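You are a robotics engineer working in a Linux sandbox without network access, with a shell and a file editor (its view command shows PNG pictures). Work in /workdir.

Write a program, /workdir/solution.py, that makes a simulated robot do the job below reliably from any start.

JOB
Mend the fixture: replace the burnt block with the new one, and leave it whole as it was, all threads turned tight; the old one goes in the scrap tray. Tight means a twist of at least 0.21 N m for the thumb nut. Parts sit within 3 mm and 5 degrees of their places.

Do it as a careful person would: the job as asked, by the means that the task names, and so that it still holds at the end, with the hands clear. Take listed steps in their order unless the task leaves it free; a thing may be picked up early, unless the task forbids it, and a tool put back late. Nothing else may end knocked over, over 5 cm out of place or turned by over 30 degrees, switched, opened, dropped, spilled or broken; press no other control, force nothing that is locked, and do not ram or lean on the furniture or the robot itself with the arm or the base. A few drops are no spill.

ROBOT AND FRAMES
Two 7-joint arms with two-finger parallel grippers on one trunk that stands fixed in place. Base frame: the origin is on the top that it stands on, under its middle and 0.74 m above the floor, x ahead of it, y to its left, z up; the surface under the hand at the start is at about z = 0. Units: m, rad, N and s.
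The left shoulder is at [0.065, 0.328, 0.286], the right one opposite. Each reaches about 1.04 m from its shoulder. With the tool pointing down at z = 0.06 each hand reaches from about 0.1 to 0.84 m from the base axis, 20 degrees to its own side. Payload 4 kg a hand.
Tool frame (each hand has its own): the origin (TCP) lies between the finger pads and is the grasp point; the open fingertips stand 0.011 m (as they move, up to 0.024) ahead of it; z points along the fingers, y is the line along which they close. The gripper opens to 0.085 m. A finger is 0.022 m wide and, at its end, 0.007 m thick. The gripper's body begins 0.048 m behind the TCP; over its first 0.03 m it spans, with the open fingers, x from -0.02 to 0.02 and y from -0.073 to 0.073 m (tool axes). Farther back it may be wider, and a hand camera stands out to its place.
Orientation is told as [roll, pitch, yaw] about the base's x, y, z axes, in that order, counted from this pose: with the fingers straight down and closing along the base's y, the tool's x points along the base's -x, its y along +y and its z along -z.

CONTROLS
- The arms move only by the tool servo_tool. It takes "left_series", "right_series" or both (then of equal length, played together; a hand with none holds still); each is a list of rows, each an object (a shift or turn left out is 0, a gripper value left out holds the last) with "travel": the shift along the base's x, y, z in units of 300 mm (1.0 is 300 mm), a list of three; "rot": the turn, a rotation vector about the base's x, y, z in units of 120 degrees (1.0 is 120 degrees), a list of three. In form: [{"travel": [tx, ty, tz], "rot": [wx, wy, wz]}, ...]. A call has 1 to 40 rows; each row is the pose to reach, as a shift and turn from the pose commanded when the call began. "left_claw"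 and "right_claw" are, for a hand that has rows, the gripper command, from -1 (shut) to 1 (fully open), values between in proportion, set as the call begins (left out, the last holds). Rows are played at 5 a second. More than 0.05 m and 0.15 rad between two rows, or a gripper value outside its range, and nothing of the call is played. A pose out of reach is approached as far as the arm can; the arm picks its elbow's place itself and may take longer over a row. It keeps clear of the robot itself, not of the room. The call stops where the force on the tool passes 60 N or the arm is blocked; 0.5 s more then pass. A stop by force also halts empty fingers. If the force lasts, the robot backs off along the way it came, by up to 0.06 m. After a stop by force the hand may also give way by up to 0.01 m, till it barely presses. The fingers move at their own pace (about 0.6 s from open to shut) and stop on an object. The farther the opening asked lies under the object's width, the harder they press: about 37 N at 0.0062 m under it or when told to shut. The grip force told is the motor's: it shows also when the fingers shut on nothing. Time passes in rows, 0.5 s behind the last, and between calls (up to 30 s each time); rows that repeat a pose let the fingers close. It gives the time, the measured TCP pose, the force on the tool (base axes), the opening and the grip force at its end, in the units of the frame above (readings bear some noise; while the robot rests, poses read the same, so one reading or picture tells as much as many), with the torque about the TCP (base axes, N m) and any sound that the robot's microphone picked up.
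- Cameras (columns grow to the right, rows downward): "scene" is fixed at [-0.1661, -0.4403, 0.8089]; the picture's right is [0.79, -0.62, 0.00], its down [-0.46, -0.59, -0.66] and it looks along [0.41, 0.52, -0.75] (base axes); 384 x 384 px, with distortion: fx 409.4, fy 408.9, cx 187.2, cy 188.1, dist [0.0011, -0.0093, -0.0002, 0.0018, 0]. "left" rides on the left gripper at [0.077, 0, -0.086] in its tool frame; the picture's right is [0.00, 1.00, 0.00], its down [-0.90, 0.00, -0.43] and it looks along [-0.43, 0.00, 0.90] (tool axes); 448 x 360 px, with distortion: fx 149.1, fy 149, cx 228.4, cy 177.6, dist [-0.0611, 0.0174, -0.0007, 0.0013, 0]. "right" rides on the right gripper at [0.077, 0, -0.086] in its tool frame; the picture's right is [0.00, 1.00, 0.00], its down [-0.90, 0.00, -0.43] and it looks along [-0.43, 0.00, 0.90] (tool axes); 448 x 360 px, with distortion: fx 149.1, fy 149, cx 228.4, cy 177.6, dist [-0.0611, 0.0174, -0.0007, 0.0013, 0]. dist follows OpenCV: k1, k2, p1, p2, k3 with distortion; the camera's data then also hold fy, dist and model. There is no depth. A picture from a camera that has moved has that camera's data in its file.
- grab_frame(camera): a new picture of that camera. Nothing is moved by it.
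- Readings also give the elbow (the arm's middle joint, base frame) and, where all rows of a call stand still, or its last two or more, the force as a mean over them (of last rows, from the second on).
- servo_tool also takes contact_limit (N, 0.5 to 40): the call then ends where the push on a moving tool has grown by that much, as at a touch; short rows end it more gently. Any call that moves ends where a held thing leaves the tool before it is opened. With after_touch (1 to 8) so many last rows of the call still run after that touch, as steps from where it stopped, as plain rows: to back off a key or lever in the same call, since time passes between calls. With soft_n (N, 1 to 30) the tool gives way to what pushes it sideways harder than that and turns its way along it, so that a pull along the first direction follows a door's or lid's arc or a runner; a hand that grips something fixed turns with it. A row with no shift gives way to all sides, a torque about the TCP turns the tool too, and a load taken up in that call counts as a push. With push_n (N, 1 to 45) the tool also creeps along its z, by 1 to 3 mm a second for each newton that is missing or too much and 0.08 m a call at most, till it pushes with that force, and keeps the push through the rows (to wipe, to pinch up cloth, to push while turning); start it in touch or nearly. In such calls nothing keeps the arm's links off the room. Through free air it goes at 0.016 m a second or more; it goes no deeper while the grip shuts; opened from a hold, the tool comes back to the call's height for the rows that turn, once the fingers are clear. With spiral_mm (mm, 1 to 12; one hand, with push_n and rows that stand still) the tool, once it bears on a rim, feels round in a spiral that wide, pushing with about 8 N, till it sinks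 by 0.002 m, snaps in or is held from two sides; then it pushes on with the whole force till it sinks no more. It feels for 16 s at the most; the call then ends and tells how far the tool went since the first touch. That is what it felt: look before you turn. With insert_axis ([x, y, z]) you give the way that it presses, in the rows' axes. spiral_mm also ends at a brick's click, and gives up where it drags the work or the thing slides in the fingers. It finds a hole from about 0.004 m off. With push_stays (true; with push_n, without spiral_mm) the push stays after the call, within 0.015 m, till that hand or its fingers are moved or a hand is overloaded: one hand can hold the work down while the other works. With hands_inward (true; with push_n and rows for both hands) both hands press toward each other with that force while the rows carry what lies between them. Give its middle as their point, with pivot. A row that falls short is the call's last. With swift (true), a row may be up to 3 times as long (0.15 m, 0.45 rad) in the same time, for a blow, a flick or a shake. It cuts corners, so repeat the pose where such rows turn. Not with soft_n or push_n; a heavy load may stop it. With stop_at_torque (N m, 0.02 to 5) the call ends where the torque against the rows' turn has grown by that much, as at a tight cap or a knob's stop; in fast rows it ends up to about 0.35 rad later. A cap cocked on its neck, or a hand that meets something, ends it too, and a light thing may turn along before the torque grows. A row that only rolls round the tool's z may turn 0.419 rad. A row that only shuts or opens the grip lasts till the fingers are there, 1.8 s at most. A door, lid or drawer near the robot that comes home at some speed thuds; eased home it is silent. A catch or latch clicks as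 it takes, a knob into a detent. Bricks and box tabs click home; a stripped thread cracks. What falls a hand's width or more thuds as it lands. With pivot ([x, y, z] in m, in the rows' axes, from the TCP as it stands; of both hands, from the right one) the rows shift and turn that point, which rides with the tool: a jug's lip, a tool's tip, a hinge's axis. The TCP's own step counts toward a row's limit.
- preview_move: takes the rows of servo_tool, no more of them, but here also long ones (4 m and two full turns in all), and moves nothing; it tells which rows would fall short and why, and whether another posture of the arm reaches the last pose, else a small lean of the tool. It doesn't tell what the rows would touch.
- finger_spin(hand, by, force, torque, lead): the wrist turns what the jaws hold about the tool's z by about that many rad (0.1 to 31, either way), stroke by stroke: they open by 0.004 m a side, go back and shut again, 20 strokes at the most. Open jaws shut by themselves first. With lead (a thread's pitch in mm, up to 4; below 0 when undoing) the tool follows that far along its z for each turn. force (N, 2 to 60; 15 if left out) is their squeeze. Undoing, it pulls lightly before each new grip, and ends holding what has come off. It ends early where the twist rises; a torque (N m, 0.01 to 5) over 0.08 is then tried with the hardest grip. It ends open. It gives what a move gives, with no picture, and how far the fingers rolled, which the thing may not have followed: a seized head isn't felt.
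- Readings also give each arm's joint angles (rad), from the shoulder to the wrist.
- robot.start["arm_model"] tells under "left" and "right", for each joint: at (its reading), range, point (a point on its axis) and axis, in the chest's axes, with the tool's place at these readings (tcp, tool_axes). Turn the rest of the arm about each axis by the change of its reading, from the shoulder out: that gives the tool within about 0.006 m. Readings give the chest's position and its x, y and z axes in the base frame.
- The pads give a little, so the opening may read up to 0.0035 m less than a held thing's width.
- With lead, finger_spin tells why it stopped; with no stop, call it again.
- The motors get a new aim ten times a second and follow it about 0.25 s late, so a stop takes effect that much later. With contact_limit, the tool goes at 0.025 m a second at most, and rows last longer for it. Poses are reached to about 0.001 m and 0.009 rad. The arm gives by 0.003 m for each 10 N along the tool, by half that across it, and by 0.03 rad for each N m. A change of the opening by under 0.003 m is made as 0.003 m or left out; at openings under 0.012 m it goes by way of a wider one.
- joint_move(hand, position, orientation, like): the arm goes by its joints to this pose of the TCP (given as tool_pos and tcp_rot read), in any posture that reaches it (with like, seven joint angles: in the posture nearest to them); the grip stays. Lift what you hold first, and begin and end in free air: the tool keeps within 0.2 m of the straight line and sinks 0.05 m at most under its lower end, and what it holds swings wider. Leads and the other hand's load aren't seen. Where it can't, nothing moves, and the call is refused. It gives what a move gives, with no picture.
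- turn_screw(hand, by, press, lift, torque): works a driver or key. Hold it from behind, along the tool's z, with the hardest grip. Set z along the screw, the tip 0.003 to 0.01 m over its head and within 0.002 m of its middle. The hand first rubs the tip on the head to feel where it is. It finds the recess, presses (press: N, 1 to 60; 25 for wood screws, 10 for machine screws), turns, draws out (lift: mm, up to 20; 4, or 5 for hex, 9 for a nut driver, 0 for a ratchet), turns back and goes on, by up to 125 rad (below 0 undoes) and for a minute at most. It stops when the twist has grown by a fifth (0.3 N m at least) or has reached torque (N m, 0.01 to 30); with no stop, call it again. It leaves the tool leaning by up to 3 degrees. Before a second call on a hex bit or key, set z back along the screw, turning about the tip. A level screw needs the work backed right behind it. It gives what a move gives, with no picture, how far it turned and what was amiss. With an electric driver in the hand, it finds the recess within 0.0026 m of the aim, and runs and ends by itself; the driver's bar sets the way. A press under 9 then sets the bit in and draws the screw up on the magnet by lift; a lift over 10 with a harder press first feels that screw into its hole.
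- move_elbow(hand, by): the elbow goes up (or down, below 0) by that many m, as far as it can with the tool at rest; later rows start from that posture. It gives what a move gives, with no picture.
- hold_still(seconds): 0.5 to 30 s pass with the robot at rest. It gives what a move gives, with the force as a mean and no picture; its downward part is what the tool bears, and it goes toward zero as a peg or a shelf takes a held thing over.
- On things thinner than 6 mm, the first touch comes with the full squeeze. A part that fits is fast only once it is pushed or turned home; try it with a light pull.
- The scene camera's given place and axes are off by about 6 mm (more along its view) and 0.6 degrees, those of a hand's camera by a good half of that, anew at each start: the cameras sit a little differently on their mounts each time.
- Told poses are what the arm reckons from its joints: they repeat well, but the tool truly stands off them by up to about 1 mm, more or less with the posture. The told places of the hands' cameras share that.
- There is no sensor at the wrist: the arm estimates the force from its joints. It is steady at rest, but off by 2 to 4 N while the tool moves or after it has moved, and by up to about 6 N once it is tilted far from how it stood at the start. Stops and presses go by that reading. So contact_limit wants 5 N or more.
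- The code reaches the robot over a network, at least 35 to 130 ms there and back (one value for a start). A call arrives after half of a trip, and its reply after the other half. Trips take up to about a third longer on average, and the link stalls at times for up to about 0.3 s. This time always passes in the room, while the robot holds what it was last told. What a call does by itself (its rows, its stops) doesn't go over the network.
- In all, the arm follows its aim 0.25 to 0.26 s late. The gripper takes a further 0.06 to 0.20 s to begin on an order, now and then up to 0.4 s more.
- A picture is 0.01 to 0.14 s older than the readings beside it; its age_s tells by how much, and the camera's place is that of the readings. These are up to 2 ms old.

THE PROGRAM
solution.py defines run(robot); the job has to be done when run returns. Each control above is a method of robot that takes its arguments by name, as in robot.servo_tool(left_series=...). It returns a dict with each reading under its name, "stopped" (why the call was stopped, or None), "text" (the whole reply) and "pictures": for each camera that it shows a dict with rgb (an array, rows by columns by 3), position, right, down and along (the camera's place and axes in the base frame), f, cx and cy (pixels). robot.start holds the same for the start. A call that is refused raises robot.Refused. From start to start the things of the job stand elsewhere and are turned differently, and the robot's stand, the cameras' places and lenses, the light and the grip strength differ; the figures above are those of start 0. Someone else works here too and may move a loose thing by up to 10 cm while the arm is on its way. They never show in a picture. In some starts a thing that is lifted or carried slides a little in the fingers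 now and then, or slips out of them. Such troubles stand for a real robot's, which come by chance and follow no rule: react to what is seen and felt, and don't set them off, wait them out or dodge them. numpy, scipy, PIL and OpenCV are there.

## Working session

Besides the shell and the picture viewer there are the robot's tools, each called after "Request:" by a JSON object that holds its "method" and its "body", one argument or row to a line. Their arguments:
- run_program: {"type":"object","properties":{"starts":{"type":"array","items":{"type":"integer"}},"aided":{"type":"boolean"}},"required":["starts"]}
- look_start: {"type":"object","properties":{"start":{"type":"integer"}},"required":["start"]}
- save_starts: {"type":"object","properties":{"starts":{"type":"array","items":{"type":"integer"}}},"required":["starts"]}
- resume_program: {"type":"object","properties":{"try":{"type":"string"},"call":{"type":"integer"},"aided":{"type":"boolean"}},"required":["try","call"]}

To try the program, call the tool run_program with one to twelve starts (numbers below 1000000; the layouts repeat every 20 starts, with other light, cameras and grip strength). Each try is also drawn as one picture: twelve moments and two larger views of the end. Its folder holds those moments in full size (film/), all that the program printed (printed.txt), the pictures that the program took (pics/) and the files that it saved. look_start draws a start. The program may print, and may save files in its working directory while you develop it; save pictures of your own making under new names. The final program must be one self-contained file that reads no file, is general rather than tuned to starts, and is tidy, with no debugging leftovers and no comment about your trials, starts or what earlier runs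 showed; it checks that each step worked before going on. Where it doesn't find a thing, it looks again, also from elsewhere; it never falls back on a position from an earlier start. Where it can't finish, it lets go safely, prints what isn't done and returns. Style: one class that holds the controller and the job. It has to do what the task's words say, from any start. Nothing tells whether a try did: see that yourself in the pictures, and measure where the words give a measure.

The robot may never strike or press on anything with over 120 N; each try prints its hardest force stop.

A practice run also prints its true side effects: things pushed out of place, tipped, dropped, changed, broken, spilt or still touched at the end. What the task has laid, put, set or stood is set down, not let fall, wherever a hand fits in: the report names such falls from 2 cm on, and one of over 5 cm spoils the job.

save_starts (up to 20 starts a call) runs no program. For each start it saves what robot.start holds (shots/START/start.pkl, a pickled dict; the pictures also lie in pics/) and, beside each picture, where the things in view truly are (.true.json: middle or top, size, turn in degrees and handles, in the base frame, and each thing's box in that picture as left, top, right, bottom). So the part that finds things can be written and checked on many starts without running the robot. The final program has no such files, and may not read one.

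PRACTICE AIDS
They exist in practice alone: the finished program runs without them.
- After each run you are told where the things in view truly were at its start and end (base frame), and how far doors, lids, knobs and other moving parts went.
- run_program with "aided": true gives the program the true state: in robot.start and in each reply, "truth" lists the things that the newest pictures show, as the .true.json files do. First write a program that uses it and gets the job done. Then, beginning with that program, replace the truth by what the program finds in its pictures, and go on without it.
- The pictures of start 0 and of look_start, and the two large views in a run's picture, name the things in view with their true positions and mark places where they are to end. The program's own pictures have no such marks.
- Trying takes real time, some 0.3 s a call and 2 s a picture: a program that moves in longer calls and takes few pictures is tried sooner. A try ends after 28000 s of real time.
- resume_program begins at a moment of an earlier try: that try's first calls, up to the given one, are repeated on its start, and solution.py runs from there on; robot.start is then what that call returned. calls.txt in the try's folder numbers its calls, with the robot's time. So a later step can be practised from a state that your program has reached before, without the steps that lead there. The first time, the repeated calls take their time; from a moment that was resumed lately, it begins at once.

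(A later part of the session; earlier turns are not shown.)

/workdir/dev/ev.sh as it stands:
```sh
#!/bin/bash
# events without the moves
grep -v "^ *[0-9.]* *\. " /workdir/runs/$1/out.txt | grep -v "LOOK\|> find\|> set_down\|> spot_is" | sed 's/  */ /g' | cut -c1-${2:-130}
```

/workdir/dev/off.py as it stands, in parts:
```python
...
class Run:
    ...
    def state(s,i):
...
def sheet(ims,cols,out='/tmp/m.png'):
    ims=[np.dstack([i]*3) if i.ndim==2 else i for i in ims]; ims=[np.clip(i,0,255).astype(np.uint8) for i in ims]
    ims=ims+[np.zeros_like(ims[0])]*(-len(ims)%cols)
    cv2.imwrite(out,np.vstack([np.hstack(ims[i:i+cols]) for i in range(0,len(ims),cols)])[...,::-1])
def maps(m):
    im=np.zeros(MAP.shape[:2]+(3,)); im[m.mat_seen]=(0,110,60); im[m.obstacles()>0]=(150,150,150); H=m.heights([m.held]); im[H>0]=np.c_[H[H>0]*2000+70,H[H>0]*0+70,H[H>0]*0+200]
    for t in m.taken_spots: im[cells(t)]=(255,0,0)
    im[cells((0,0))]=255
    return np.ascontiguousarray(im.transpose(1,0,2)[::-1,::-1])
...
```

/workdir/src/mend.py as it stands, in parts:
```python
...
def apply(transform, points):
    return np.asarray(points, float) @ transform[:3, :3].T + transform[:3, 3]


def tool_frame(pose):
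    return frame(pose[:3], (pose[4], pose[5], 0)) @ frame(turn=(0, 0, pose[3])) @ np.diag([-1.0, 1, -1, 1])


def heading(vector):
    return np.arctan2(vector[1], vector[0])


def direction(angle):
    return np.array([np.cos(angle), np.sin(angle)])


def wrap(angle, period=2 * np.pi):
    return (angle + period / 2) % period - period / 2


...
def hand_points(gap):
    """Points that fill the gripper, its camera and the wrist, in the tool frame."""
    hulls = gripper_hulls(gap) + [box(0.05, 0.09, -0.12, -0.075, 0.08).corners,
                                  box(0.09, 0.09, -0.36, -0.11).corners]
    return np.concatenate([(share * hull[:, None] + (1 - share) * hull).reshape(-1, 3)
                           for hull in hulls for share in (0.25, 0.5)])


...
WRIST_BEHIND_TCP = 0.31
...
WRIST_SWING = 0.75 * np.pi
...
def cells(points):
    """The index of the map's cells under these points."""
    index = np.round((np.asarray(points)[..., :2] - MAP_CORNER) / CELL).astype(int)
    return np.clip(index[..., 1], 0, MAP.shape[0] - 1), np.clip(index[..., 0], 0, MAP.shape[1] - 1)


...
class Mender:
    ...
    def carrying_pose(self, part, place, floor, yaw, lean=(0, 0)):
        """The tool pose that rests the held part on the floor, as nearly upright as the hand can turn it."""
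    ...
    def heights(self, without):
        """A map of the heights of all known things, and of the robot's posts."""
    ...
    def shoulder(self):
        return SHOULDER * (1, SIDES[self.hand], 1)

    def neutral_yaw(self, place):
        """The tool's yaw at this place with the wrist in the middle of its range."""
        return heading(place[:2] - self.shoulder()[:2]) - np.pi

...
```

View /workdir/runs/023_start11/film/11_489s.png

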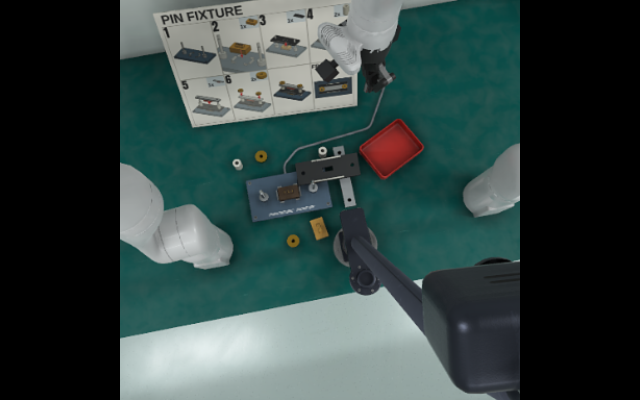

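```bash
cd /workdir && awk '$1>415 && $1<652' runs/023_start19/out.txt | grep -v "LOOK\|fit \|> find\|> sink\|> bed\|> set_down\|spot_is\|sits_true" | sed 's/  */ /g; s/ err .* q7/ q7/' | awk '/>/ || /145.0\]/ || /preview/' | cut -c1-120 | head -70; grep preview runs/023_start12/out.txt | cut -c1-190 | sed 's/  */ /g' | sort | uniq -c | sort -rn | head -8
```

```text
 415.9 . 10 to [167.9 183.4 145.0] [-1.68 0.00 0.00] q7 -0.368 el 0.58 
 415.9 > pick new block
 420.7 . 20 to [132.4 228.1 145.0] [-3.04 -0.05 0.55] q7 -1.251 el 0.51 
 423.3 . 4 to [132.4 228.1 145.0] [-3.04 -0.05 0.55] q7 -1.251 el 0.51 
 427.4 . 17 to [125.8 227.5 145.0] [-3.82 0.00 0.00] q7 -2.246 el 0.59 
 427.4 > detect new block
 427.4 > pick new block
 435.0 . 33 to [127.6 251.4 145.0] [-1.47 1.01 0.10] q7 -0.087 el 0.61 
 446.5 . 13 to [126.3 251.1 145.0] [-1.47 1.01 0.10] q7 -0.077 el 0.61 
 446.5 > mount new block
 446.5 > lay_aside new block
 449.8 . 13 to [430.0 -93.4 145.0] [-1.57 1.02 0.00] q7 -0.314 el 0.6 
 459.1 . 5 to [430.2 -93.2 145.0] [-1.57 1.02 0.00] q7 -0.314 el 0.6 
 463.1 . 17 to [430.0 -80.0 145.0] [-2.33 0.00 0.00] q7 -2.424 el 0.63 
 463.1 > pick new block
 464.9 . 5 to [432.0 -78.8 145.0] [-1.56 0.00 0.00] q7 -1.78 el 0.64 
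 476.4 . 13 to [431.5 -78.7 145.0] [-1.56 0.00 0.00] q7 -1.766 el 0.64 
 476.4 > mount new block
 478.9 . 9 to [205.5 130.2 145.0] [-1.57 0.00 0.00] q7 -2.449 el 0.62 
 488.9 . 5 to [205.6 131.0 145.0] [-1.57 -0.00 -0.00] q7 -2.447 el 0.62 
 488.9 > put_on nest plate
 492.3 . 13 to [339.9 -239.8 145.0] [-2.54 0.00 0.00] q7 -2.335 el 0.68 
 492.3 > pick nest plate
 494.0 . 5 to [340.7 -240.1 145.0] [-2.35 0.00 -0.00] q7 -2.185 el 0.68 
 505.2 . 14 to [340.5 -239.9 145.0] [-2.35 0.00 -0.00] q7 -2.192 el 0.68 
 505.2 > mount nest plate
 508.4 . 13 to [205.5 129.7 145.0] [-1.57 0.00 0.00] q7 -2.443 el 0.62 
 520.8 . 5 to [205.5 129.7 145.0] [-1.57 0.00 0.00] q7 -2.45 el 0.62 
 520.8 > put_on sleeve
 522.7 . 5 to [219.7 -29.7 145.0] [-1.75 0.00 0.00] q7 -2.4 el 0.68 
 522.7 > pick sleeve
 523.8 . 2 to [220.5 -29.1 145.0] [-1.75 0.00 -0.00] q7 -2.4 el 0.68 
 535.7 . 13 to [220.0 -29.0 145.0] [-1.75 0.00 -0.00] q7 -2.402 el 0.68 
 535.7 > mount sleeve
 537.3 . 5 to [205.6 69.9 145.0] [-1.61 0.00 0.00] q7 -2.416 el 0.65 
 557.7 . 4 to [205.1 70.8 145.0] [-1.61 0.00 -0.00] q7 -2.414 el 0.65 
 557.7 > put_on sleeve
 559.5 . 5 to [270.6 -9.9 145.0] [-1.84 0.00 0.00] q7 -2.367 el 0.66 
 559.5 > pick sleeve
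 560.6 . 2 to [271.5 -9.5 145.0] [-1.84 0.00 -0.00] q7 -2.365 el 0.66 
 571.7 . 13 to [271.2 -9.3 145.0] [-1.84 0.00 -0.00] q7 -2.37 el 0.66 
 571.7 > mount sleeve
 574.1 . 9 to [205.5 190.4 145.0] [-2.06 0.00 0.00] q7 -2.848 el 0.57 
 593.5 . 4 to [205.9 190.7 145.0] [-2.06 0.00 0.00] q7 -2.848 el 0.56 
 593.5 > put_on bridge bar
 595.3 . 5 to [50.8 139.8 145.0] [-1.76 0.00 0.00] q7 -2.848 el 0.61 
 595.3 > pick bridge bar
 597.2 . 6 to [51.0 140.5 145.0] [-1.57 0.00 0.00] q7 -2.641 el 0.61 
 607.9 . 13 to [50.6 140.6 145.0] [-1.57 0.00 0.00] q7 -2.662 el 0.61 
 607.9 > mount bridge bar
 609.7 . 6 to [205.5 129.8 145.0] [-1.57 0.00 0.00] q7 -2.34 el 0.61 
 620.0 . 3 to [205.5 129.9 145.0] [-1.57 0.00 0.00] q7 -2.342 el 0.61 
 620.0 > put_on thumb nut
 621.8 . 5 to [159.5 -30.0 145.0] [-1.58 0.00 0.00] q7 -2.337 el 0.68 
 621.8 > pick thumb nut
 623.0 . 2 to [160.2 -29.0 145.0] [-1.58 0.00 -0.00] q7 -2.334 el 0.68 
 633.9 . 13 to [159.9 -29.4 145.0] [-1.58 0.00 -0.00] q7 -2.334 el 0.68 
 633.9 > mount thumb nut
 635.5 . 5 to [205.6 70.6 145.0] [-1.61 -0.00 -0.00] q7 -2.297 el 0.63 
 644.9 . 3 to [206.0 71.3 145.0] [-1.62 -0.00 0.00] q7 -2.302 el 0.63 
 644.9 > screw_on thumb nut
 649.0 . 17 to [205.6 70.3 145.0] [0.45 0.00 0.00] q7 -0.504 el 0.66 
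```

```bash
cd /workdir && dev/ev.sh 023_start12 | tail -8; grep -A3 "> lay_in_tray" runs/018_start12/out.txt | head -3 | cut -c1-150; grep -B2 "> set_down burnt" runs/018_start12/out.txt | cut -c1-150; cat > /tmp/a.py <<'E'
import sys; sys.path.insert(0,'/workdir/dev')
from off import *
R=Run('023_start12')
i=[i for i,l in enumerate(R.L) if l['parts'][0][3]]; print(i)
m,v,l=R.state(i[0]); part=m.burnt; H=m.heights([part]); print(m.tray.pose[:3,3])
for x,lean in product((0,-0.02,0.02),(0,0.2,0.35,0.5,0.65)):
    s=''
    for turn in np.arange(12)*np.pi/6:
        place=apply(m.tray.pose,(x,0,0)); outward=heading(place-m.shoulder())
        pose=m.carrying_pose(part,place,0.004,outward+turn,lean*direction(outward+np.pi/2))
        tool=tool_frame(pose); twist=wrap(pose[3]-m.neutral_yaw(pose)); reach=np.linalg.norm(apply(tool,(0,0,-WRIST_BEHIND_TCP))-m.shoulder())
        pts=apply(tool,hand_points(0.044)); bad=pts[pts[:,2]<=H[cells(pts)]]
        s+='t' if abs(twist)>=WRIST_SWING+0.1-0.9*lean else 'r' if not .25<reach<.73 else '.' if not len(bad) else 'M' if H[cells(bad)].max()>0.09 else 'c'
    print(x,lean,s,round(reach,3),apply(tool,(0,0,-WRIST_BEHIND_TCP)))
a=maps(m)
R=Run('023_start3'); m,v,l=R.state(len(R.L)-1); b=maps(m)
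sheet([a,b],2)
cv2.imwrite('/tmp/n.png',np.hstack([cv2.imread(f) for f in R.files[-2:]]))
im=cv2.imread('/tmp/m.png'); n=cv2.imread('/tmp/n.png'); n=np.pad(n,((0,0),(0,im.shape[1]-n.shape[1]),(0,0))); cv2.imwrite('/tmp/m.png',np.vstack([im,n]))
E
python /tmp/a.py
```

```text
 461.6 > scrap 
 466.0 fit burnt block 0.86 at [105.6 131.7 12.0] moved [0.3 1.6 0.0] E [0.6 1.7 -0.5] yaw -0.2 tilt 0/0
 466.0 > pick burnt block
 479.5 > lay_in_tray burnt block
 482.8 fit scrap tray 0.75 at [45.9 -199.5 -0.0] moved [-0.1 -0.4 0.0] E [0.9 0.5 -0.0] yaw 0.7 tilt 0/0
 482.8 > withdraw 
 482.8 > lay_aside burnt block
 495.6 END real 744
 441.4   > lay_in_tray burnt block
 441.4    > find scrap tray
 444.2     . 9 to [48.5 -199.3 200.0] [-1.35 0.00 0.00] err [0.6 -0.4 0.0] [0 2 -2] F [-1 -0 -0] gap [30.0] q7 -0.668 el 0.65  
 446.6    . 8 to [47.1 -173.1 200.0] [-1.98 -0.35 -0.04] err [-0.5 -0.4 -0.7] [3 2 -1] F [0 -0 -1] gap [30.0] q7 -0.862 el 0.69  
 447.7    . 3 to [47.1 -173.1 145.0] [-1.98 -0.35 -0.04] err [0.1 -0.6 0.1] [3 2 1] F [1 -1 0] gap [30.0] q7 -1.026 el 0.67  
 447.7    > set_down burnt block
[34, 35]
[ 0.05 -0.2  -0.  ]
0 0 ttrrrrrrrrrt 0.144 [ 0.05 -0.2   0.34]
0 0.2 ttrrrrrrrrrt 0.205 [ 0.04 -0.13  0.34]
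0 0.35 ttrrrrrrrrrt 0.25 [ 0.03 -0.09  0.33]
0 0.5 tttMMMMMMMtt 0.292 [ 0.02 -0.04  0.31]
0 0.65 tttMMMMMMMtt 0.332 [0.02 0.   0.29]
-0.02 0 ttrrrrrrrrrt 0.126 [ 0.05 -0.22  0.34]
-0.02 0.2 ttrrrrrrrrrt 0.187 [ 0.03 -0.15  0.34]
-0.02 0.35 ttrrrrrrrrrt 0.23 [ 0.03 -0.11  0.33]
-0.02 0.5 tttMMMMMMMtt 0.272 [ 0.02 -0.06  0.31]
-0.02 0.65 tttMMMMMMMtt 0.312 [ 0.01 -0.02  0.29]
0.02 0 ttrrrrrrrrrt 0.162 [ 0.05 -0.18  0.34]
0.02 0.2 ttrrrrrrrrrt 0.224 [ 0.04 -0.11  0.34]
0.02 0.35 ttMMMMMMMMMt 0.269 [ 0.03 -0.06  0.33]
0.02 0.5 tttMMMMMMMtt 0.312 [ 0.03 -0.02  0.31]
0.02 0.65 tttMMMMMMMtt 0.352 [0.02 0.02 0.29]
```

View /tmp/m.png

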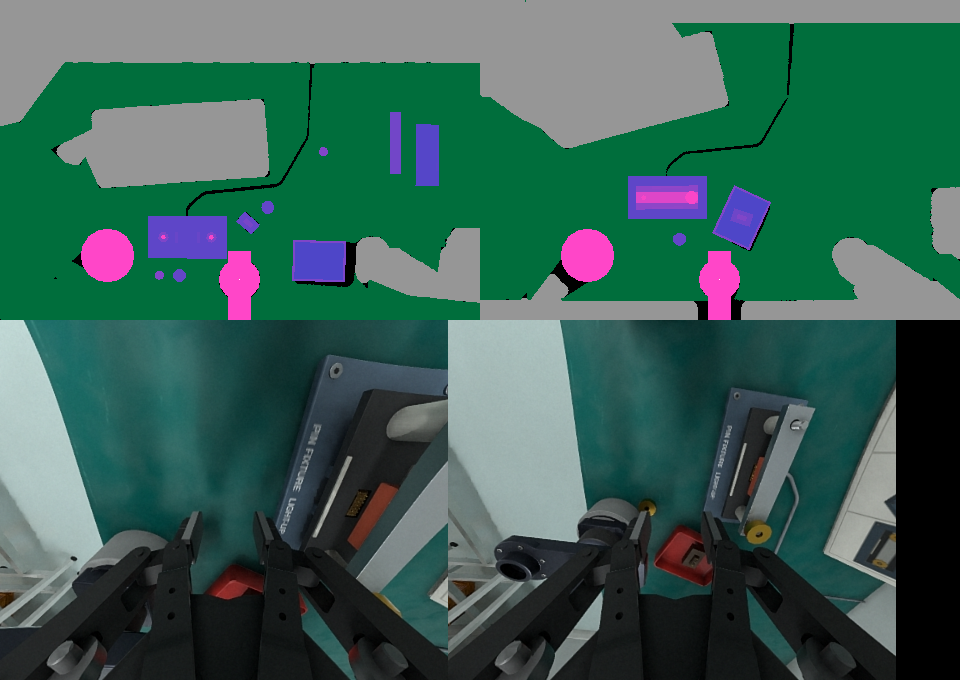

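```bash
cd /workdir; ls; ls dev; wc -l src/mend.py; sed -n 1,420p src/mend.py
```

```text
dev
pics
runs
shots
solution.py
src
start0
base.py
build.sh
collect.py
colstat.py
ed.py
ev.sh
hooks.py
mont.py
mv.sh
off.py
short.py
sum.py
t_cal.py
t_col.py
t_dim.py
t_dim2.py
t_dim3.py
t_guess.py
t_m.py
t_model.py
t_model2.py
t_wb.py
vis.py
x_park.py
x_tight.py
1214 src/mend.py
"""Mends the pin fixture: takes it apart, swaps the burnt block for the new one and builds it up again.

Things are found by fitting models of their edges to the pictures of the working hand's camera.
A frame is a 4 x 4 matrix. A tool pose is [x, y, z, yaw, tilt about x, tilt about y]; its yaw runs on
beyond a full turn, as the wrist does.
"""
from functools import lru_cache
from itertools import groupby, product
from types import SimpleNamespace as Record

import cv2
import numpy as np
from scipy.spatial.transform import Rotation


# ---------------------------------------------------------------- geometry

def frame(position=(0, 0, 0), turn=(0, 0, 0)):
    result = np.eye(4)
    result[:3, :3] = cv2.Rodrigues(np.array(turn, float))[0]
    result[:3, 3] = position
    return result


def apply(transform, points):
    return np.asarray(points, float) @ transform[:3, :3].T + transform[:3, 3]


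def tool_frame(pose):
    return frame(pose[:3], (pose[4], pose[5], 0)) @ frame(turn=(0, 0, pose[3])) @ np.diag([-1.0, 1, -1, 1])


def heading(vector):
    return np.arctan2(vector[1], vector[0])


def direction(angle):
    return np.array([np.cos(angle), np.sin(angle)])


def wrap(angle, period=2 * np.pi):
    return (angle + period / 2) % period - period / 2


def tilt_of(axis):
    """The turn about x and y that takes the vertical into this axis."""
    return np.arctan2(np.hypot(*axis[:2]), axis[2]) * direction(heading(axis) + np.pi / 2)


def at_height(pose, z):
    return np.r_[pose[:2], z, pose[3:]]


def ramp(value, low, high):
    return np.clip((value - low) / (high - low), 0, 1)


def prism(outline, bottom, top, is_round=False, drawn=True):
    """A convex upright solid; one without height is a mark on a face."""
    sides = np.roll(outline, -1, 0) - outline
    normals = np.c_[sides[:, 1], -sides[:, 0]] / np.linalg.norm(sides, axis=1)[:, None]
    walls = np.c_[normals, np.zeros(len(outline)), (normals * outline).sum(1)]
    return Record(outline=outline, bottom=bottom, top=top, is_round=is_round, drawn=drawn,
                  planes=np.r_[walls, [[0, 0, 1, top], [0, 0, -1, -bottom]]],
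                  corners=np.array([(x, y, z) for z in (bottom, top) for x, y in outline]))


def box(length, width, bottom, top, x=0.0, y=0.0, drawn=True):
    outline = np.array([[1, 1], [-1, 1], [-1, -1], [1, -1]]) * [length / 2, width / 2] + [x, y]
    return prism(outline, bottom, top, False, drawn)


def disc(diameter, bottom, top, x=0.0, y=0.0, drawn=True):
    outline = direction(np.arange(16) * np.pi / 8).T * diameter * 0.506 + [x, y]
    return prism(outline, bottom, top, True, drawn)


def shifted(solids, by):
    return [prism(s.outline + by[:2], s.bottom + by[2], s.top + by[2], s.is_round, s.drawn) for s in solids]


def hidden(solids, points, eye, margin):
    """Tells which of the points the solids, grown by the margin, hide from the eye."""
    result = np.zeros(len(points), bool)
    for solid in solids:
        if solid.top > solid.bottom:
            room = solid.planes[:, 3] + margin - points @ solid.planes[:, :3].T
            rate = (eye - points) @ solid.planes[:, :3].T
            rate[np.abs(rate) < 1e-12] = 1e-12
            enters = np.where(rate < 0, room / rate, 0).max(1)
            leaves = np.where(rate > 0, room / rate, 1).min(1)
            result |= enters < leaves
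    return result


def edge_points(solids, eye, with_sides):
    """Points along the solids' top rims, or along all their edges, with the edges' directions."""
    starts, ends = [], []
    for solid in (s for s in solids if s.drawn):
        low, high = np.split(solid.corners, 2)
        starts.append(high)
        ends.append(np.roll(high, -1, 0))
        if with_sides and solid.top > solid.bottom + 0.003:
            facing = solid.planes[:-2, :3] @ eye > solid.planes[:-2, 3]
            upright = (facing != np.roll(facing, 1)) | (not solid.is_round)
            starts += [low, low[upright]]
            ends += [np.roll(low, -1, 0), high[upright]]
    starts, spans = np.concatenate(starts), np.concatenate(ends) - np.concatenate(starts)
    lengths = np.linalg.norm(spans, axis=1)
    counts = np.ceil(lengths / 0.004).astype(int)
    edge = np.repeat(np.arange(len(counts)), counts)
    along = np.concatenate([(np.arange(count) + 0.5) / count for count in counts])
    return starts[edge] + spans[edge] * along[:, None], spans[edge] / lengths[edge, None]


def fingertip(gap):
    """How far the fingertips stand ahead of the TCP at this opening."""
    return np.sqrt(0.0572 ** 2 - (gap / 2 - 0.005) ** 2) - 0.0332


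def gripper_hulls(gap):
    """Corners of convex pieces that enclose fingers, links and palm, in the tool frame."""
    pad, tip = gap / 2, fingertip(gap)
    pieces = [
        [(0.011, pad, tip), (0.011, pad + 0.008, tip), (0.011, pad + 0.016, tip - 0.012),
         (0.0135, pad + 0.022, tip - 0.036), (0.011, pad, tip - 0.038)],
        [(0.0195, pad + 0.002, tip - 0.04), (0.0195, pad + 0.014, tip - 0.038), (0.0195, 0.02, -0.09),
         (0.0195, 0.007, -0.08)],
        [(0.0135, pad + 0.01, tip - 0.04), (0.0135, pad + 0.027, tip - 0.036),
         (0.0135, 0.045 + 0.65 * pad, -0.072), (0.0135, 0.03, -0.085)],
        [(0.02, 0, -0.05), (0.02, 0.022, -0.05), (0.0375, 0.04, -0.088), (0.0375, 0, -0.088)]]
    return [np.array([(front * x, side * y, z) for x, y, z in piece for front in (-1, 1)])
            for piece in pieces for side in (-1, 1)]


@lru_cache
def hand_points(gap):
    """Points that fill the gripper, its camera and the wrist, in the tool frame."""
    hulls = gripper_hulls(gap) + [box(0.05, 0.09, -0.12, -0.075, 0.08).corners,
                                  box(0.09, 0.09, -0.36, -0.11).corners]
    return np.concatenate([(share * hull[:, None] + (1 - share) * hull).reshape(-1, 3)
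                           for hull in hulls for share in (0.25, 0.5)])


# ---------------------------------------------------------------- what the job is made of

SIDES = {'left': 1, 'right': -1}
SHOULDER = np.array([0.065, 0.328, 0.286])
WRIST_BEHIND_TCP = 0.31
# The left arm's column, and the mast with its foot; then the circles outside which a hand can turn freely.
POSTS = [disc(0.13, 0, 0.7, 0.06, 0.33), box(0.13, 0.05, 0, 0.7, -0.045), box(0.19, 0.055, 0, 0.125, -0.025),
         disc(0.1, 0, 0.1)]
ROUND_POSTS = (((0.06, 0.33), 0.19), ((-0.02, 0), 0.15))
WRIST_SWING = 0.75 * np.pi
TRAVEL_HEIGHT, OVERVIEW_HEIGHT, CLEAR_HEIGHT = 0.145, 0.32, 0.39
PRESS = 0.003
GOOD_FIT = 0.55
AT_REST = np.array([0.005, 0.005, 0.0002, 0.002, 0.002, 0.1])

STUDS = (-0.06, 0.06)
STUD_TIP, THREAD_START, STUD_LEDGE = 0.0885, 0.0835, 0.076
PITCH, THREAD_TURNS = 0.00125, 6
TIGHTENING_TORQUE = 0.5
BASE_SIZE = np.array([0.1946, 0.103])
BASE = ([box(*BASE_SIZE, 0, 0.012)]
        + [disc(0.023, 0.012, 0.028, x, drawn=False) for x in STUDS]
        + [disc(0.008, 0.028, STUD_TIP, x, drawn=False) for x in STUDS]
        + [box(0.004, 0.025, 0.012, 0.017, x, drawn=False) for x in (-0.028, 0.028)])

UPRIGHT, ON_SIDE, ON_END, OVERTURNED = (0, 0, 0), (np.pi / 2, 0, 0), (0, np.pi / 2, 0), (np.pi, 0, 0)

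# A kind's frame lies in the middle of its underside, x along its length. The fingertips stay `clear` above
# that underside, `rests` are the ways it can lie, and `catches` the heights at which it can snag going on.
NUT = Record(size=(0.03, 0.03, 0.015), is_round=True, colour='brass', clear=0.0024,
             rests=(UPRIGHT, ON_END), catches=(STUD_TIP,),
             solids=[disc(0.03, 0, 0.015), disc(0.0085, 0.015, 0.015)])
SLEEVE = Record(size=(0.02, 0.02, 0.03), is_round=True, colour='pale', clear=0.006,
                rests=(UPRIGHT, ON_END), catches=(STUD_TIP, STUD_LEDGE),
                solids=[disc(0.02, 0, 0.03), disc(0.008, 0.03, 0.03)])
BAR = Record(size=(0.152, 0.026, 0.022), is_round=False, colour='pale', clear=0.009,
             rests=(UPRIGHT, ON_SIDE, OVERTURNED), catches=(STUD_TIP - 0.012, STUD_LEDGE - 0.012),
             solids=[box(0.152, 0.026, 0.012, 0.022), box(0.05, 0.024, 0, 0.012, drawn=False)]
             + [disc(0.009, 0.022, 0.022, x) for x in STUDS])
PLATE = Record(size=(0.152, 0.056, 0.008), is_round=False, colour='grey', clear=0.0018,
               rests=(UPRIGHT,), catches=(STUD_TIP, STUD_LEDGE),
               solids=[box(0.152, 0.056, 0, 0.008), box(0.025, 0.011, 0.008, 0.008)]
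               + [disc(0.009, 0.008, 0.008, x) for x in STUDS]
               + [box(0.074, 0.004, 0.008, 0.01, 0, y) for y in (-0.026, 0.026)])
BLOCK = Record(size=(0.048, 0.03, 0.016), is_round=False, colour='brass', clear=0.005,
               rests=(UPRIGHT, ON_SIDE, ON_END), catches=(0.017,),
               solids=[box(0.048, 0.03, 0, 0.016), box(0.022, 0.009, 0.016, 0.025, drawn=False)])
BURNT_BLOCK = Record(**{**vars(BLOCK), 'colour': 'brown'})
TRAY = Record(size=(0.13, 0.1, 0.028), is_round=False, colour='red', rests=(UPRIGHT,),
              solids=[box(0.13, 0.1, 0, 0.004, drawn=False), box(0.13, 0.1, 0.028, 0.028)]
              + [box(0.003, 0.1, 0, 0.028, x, drawn=False) for x in (-0.0635, 0.0635)]
              + [box(0.13, 0.003, 0, 0.028, 0, y, drawn=False) for y in (-0.0485, 0.0485)])

# Maps of the table top have x in their columns and y in their rows.
CELL, MAP_CORNER = 0.0025, np.array([-0.1, -0.6])
MAP = np.stack(np.meshgrid(np.arange(320), np.arange(480)), -1) * CELL + MAP_CORNER


def cells(points):
    """The index of the map's cells under these points."""
    index = np.round((np.asarray(points)[..., :2] - MAP_CORNER) / CELL).astype(int)
    return np.clip(index[..., 1], 0, MAP.shape[0] - 1), np.clip(index[..., 0], 0, MAP.shape[1] - 1)


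def brush(size):
    return cv2.getStructuringElement(cv2.MORPH_ELLIPSE, (size, size))


def distance_from(mask):
    return cv2.distanceTransform((mask == 0).astype(np.uint8), cv2.DIST_L2, 5) * CELL


def middle(kind, pose):
    return apply(pose, (0, 0, kind.size[2] / 2))


def span(kind, pose):
    """The heights of a thing's lowest and highest points."""
    heights = apply(pose, np.concatenate([solid.corners for solid in kind.solids]))[:, 2]
    return heights.min(), heights.max()


def laid(kind, turned, place, floor):
    """The frame of a thing that is turned this way and rests on the floor with its middle over the place."""
    return frame((*(place[:2] - middle(kind, turned)[:2]), floor - span(kind, turned)[0])) @ turned


def settled(kind, pose, floor):
    """The frame of a thing that has come to rest from this one, on the side that was lowest."""
    up = max((sign * pose[:3, axis] for axis, sign in product(range(3), (1, -1))), key=lambda axis: axis[2])
    return laid(kind, frame(turn=(*-tilt_of(up), 0)) @ pose, middle(kind, pose), floor)


def is_upright(kind, pose):
    return (abs(pose[2, 2]) if kind.is_round else pose[2, 2]) > 0.9


# ---------------------------------------------------------------- pictures

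def project(view, points, camera=None):
    camera = view.camera if camera is None else camera
    local = (points - camera[:3, 3]) @ camera[:3, :3]
    depth = np.maximum(local[..., 2], 1e-3)
    x, y = local[..., 0] / depth, local[..., 1] / depth
    fx, fy, cx, cy, k1, k2, p1, p2, k3 = view.lens
    r = np.minimum(x * x + y * y, 6)
    return np.clip(np.stack([fx * (x * k + 2 * p1 * x * y + p2 * (r + 2 * x * x)) + cx,
                             fy * (y * k + p1 * (r + 2 * y * y) + 2 * p2 * x * y) + cy], -1), -5000, 5000)


def sample(image, pixels):
    flat = pixels.reshape(-1, 2).astype(np.float32)
    padded = np.pad(flat, ((0, 1024 - len(flat) % 1024), (0, 0))).reshape(-1, 1024, 2)
    values = cv2.remap(image, padded, None, cv2.INTER_LINEAR).reshape(-1, *image.shape[2:])
    return values[:len(flat)].reshape(pixels.shape[:-1] + image.shape[2:])


def from_above(view, image, z):
    """The map that the picture gives of the level plane at this height."""
    return sample(image, project(view, np.dstack([MAP, np.full(MAP.shape[:2], z)])))


def silhouette(view, hulls):
    mask = np.zeros(view.image.shape[:2], np.float32)
    for hull in hulls:
        cv2.fillConvexPoly(mask, cv2.convexHull(np.round(project(view, hull)).astype(np.int32)), 1.0)
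    return mask


def hulls_of(things):
    return [apply(pose, s.corners) for solids, pose in things for s in solids if s.top > s.bottom]


def place_camera(view, camera):
    """Sets where the view was taken from, and masks the gripper in it."""
    view.camera = camera
    gripper = [] if view.tool is None else [apply(view.tool, hull) for hull in gripper_hulls(view.gap)]
    view.open = cv2.erode(1 - silhouette(view, gripper), np.ones((3, 3), np.uint8), borderValue=0)


def camera_frame(picture):
    axes = Rotation.from_matrix(np.array([picture['right'], picture['down'], picture['along']]).T)
    return frame(picture['position'], axes.as_rotvec())


def make_view(picture, camera, tool=None, gap=None):
    """A picture with its camera, and with a map for each colour that matters."""
    lens = (picture['f'], picture.get('fy', picture['f']), picture['cx'] - 0.5, picture['cy'] - 0.5,
            *picture.get('dist', [0] * 5))
    view = Record(told=camera, tool=tool, gap=gap, lens=lens,
                  image=cv2.GaussianBlur(picture['rgb'].astype(np.float32), (0, 0), 0.6))
    place_camera(view, view.told)
    balanced = view.image
    if tool is not None:
        gripper = view.image[cv2.erode(1 - view.open, brush(15)) > 0]
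        cast = gripper[np.ptp(gripper, axis=1) < 8 + 0.3 * gripper.mean(1)].mean(0)
        balanced = view.image * cast.mean() / cast
    log = np.log(balanced + 8)
    red, blue = log[..., 0] - log[..., 1], log[..., 2] - log[..., 1]
    grey = ramp(np.abs(blue - red), 0.2, 0.1) * ramp(np.abs(red), 0.28, 0.16)
    warm = ramp(red, -0.08, 0.05) * ramp(red, 0.7, 0.5)
    glare = ramp(view.image[..., :2].min(-1), 225, 245)
    view.colours = {'mat': ramp(red + blue, -0.15, -0.35) * ramp(red, -0.15, -0.3) * ramp(blue, -0.45, -0.3),
                    'red': ramp(red, 0.35, 0.55) * ramp(blue, -0.45, -0.3),
                    'brass': np.maximum(warm * ramp(red - blue, 0.25, 0.5) * ramp(blue, -0.12, -0.28), glare),
                    'brown': warm * ramp(red - blue, 0.08, 0.2),
                    'grey': grey,
                    'pale': grey * ramp(balanced[..., 0], 60, 90)}
    return view


def visible_edges(view, solids, pose, others, with_sides):
    """The model's edge points that the view can show, with their pixels and the edges' normals there."""
    eye = apply(np.linalg.inv(pose), view.camera[:3, 3])
    points, directions = edge_points(solids, eye, with_sides)
    seen = ~hidden(solids, points, eye, -0.0003)
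    for other, other_pose in others:
        into = np.linalg.inv(other_pose) @ pose
        seen &= ~hidden(other, apply(into, points), apply(into, eye), 0.0005)
    pixels = project(view, apply(pose, points))
    along = project(view, apply(pose, points + directions * 1e-4)) - pixels
    size = np.linalg.norm(along, axis=1)
    seen &= (sample(view.open, pixels) > 0.99) & (size > 0.01)
    return points[seen], pixels[seen], along[seen, ::-1] * [1, -1] / size[seen, None]


def edge_strength(view, pixels, normals):
    along = normals[..., ::-1] * [1, -1]
    step = sum(sample(view.image, pixels + along * k + normals * 0.75)
               - sample(view.image, pixels + along * k - normals * 0.75) for k in (-1, 0, 1))
    return np.linalg.norm(step, axis=-1) / 3


def best_shift(view, pixels, normals, reach):
    shifts = np.array(list(product(np.arange(-reach, reach + 1.0), repeat=2)))
    strength = edge_strength(view, pixels + shifts[:, None], normals[None])
    return shifts[(strength / (strength + 20)).mean(1).argmax()]


def match_edges(view, pixels, normals, reach):
    """For each pixel, the nearest strong edge along its normal and how far that edge can be trusted."""
    steps = np.arange(-reach - 0.5, reach + 0.51, 0.5)
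    strength = edge_strength(view, pixels[:, None] + steps[:, None] * normals[:, None], normals[:, None])
    before, here, after = strength[:, :-2], strength[:, 1:-1], strength[:, 2:]
    merit = ((here >= before) & (here > after)) * here / (here + 20) * np.exp(-0.5 * (steps[1:-1] / reach) ** 2)
    best = np.arange(len(pixels)), merit.argmax(1)
    curve = np.minimum(before[best] + after[best] - 2 * here[best], -1e-6)
    offsets = (steps[1:-1][best[1]] + 0.25 * (before[best] - after[best]) / curve) * (merit[best] > 0)
    return pixels + offsets[:, None] * normals, ramp(here[best], 5, 20) * (merit[best] > 0)


def fit_edges(views, solids, pose_of, spread, search, others=(), with_sides=False, camera_of=None):
    """Finds the parameters, each expected within its spread of 0, that lay the model's edges on the views'.

    Returns them with the share of the edges that the views bear out.
    """
    def errors(values):
        pose = pose_of(values)
        return np.concatenate([
            ((project(view, apply(pose, points), camera_of and camera_of(values, view)) - found) * normals).sum(1)
            for view, points, found, normals, _ in matches])

    x, spread = np.zeros(len(spread)), np.array(spread, float)
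    for reach in (3, 3, 2, 1.5, 1.5) if search > 4 else (3, 2, 1.5):
        matches = []
        for view in views:
            if camera_of:
                place_camera(view, camera_of(x, view))
            points, pixels, normals = visible_edges(view, solids, pose_of(x), others, with_sides)
            if len(points) >= 10:
                found, trust = match_edges(view, pixels + best_shift(view, pixels, normals, search), normals, reach)
                matches.append((view, points, found, normals, trust))
        if not matches:
            return x, 0.0
        trust = np.concatenate([match[-1] for match in matches])
        for step in range(1, 7):
            error = errors(x)
            slopes = np.stack([(errors(x + nudge / 100) - error) * 100 for nudge in np.diag(spread)], 1)
            weights = trust / (1 + (error / max(0.5, (reach + search) / step)) ** 2)
            x = x - spread * np.linalg.solve(slopes.T @ (slopes * weights[:, None]) + np.eye(len(x)),
                                             slopes.T @ (weights * error) + x / spread)
        search = 0
    return x, float(np.mean(trust * np.exp(-0.5 * (errors(x) / 0.8) ** 2)))


# ---------------------------------------------------------------- the controller and the job

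class Mender:
    """Does the job with one arm, the one across from the fixture; the other waits at the side."""

    def __init__(self, robot):
        self.robot, self.reading = robot, robot.start
        self.aims, self.brackets = {}, {}
        for hand in SIDES:
            self.hand = hand
            self.aim = self.measured()
            self.brackets[hand] = np.linalg.inv(tool_frame(self.aim)) @ camera_frame(robot.start['pictures'][hand])
        self.camera_error = np.eye(4)
        self.fixture = None
        self.held = None
        self.mat_seen = np.zeros(MAP.shape[:2], bool)
        self.taken_spots = []

        def part(name, kind, x=0.0, z=0.0):
            return Record(name=name, kind=kind, seat=np.array([x, 0, z]), pose=None, grip=None, width=None,
                          bedded=False)

        self.nuts = [part('thumb nut', NUT, x, 0.076) for x in STUDS]
        self.bar = part('bridge bar', BAR, z=0.054)
        self.sleeves = [part('sleeve', SLEEVE, x, 0.036) for x in STUDS]
        self.plate = part('nest plate', PLATE, z=0.028)
        self.burnt = part('burnt block', BURNT_BLOCK, z=0.012)
        self.new = part('new block', BLOCK, z=0.012)
        self.tray = part('scrap tray', TRAY)
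        self.stack = [self.burnt, self.plate, *self.sleeves, self.bar, *self.nuts]
```

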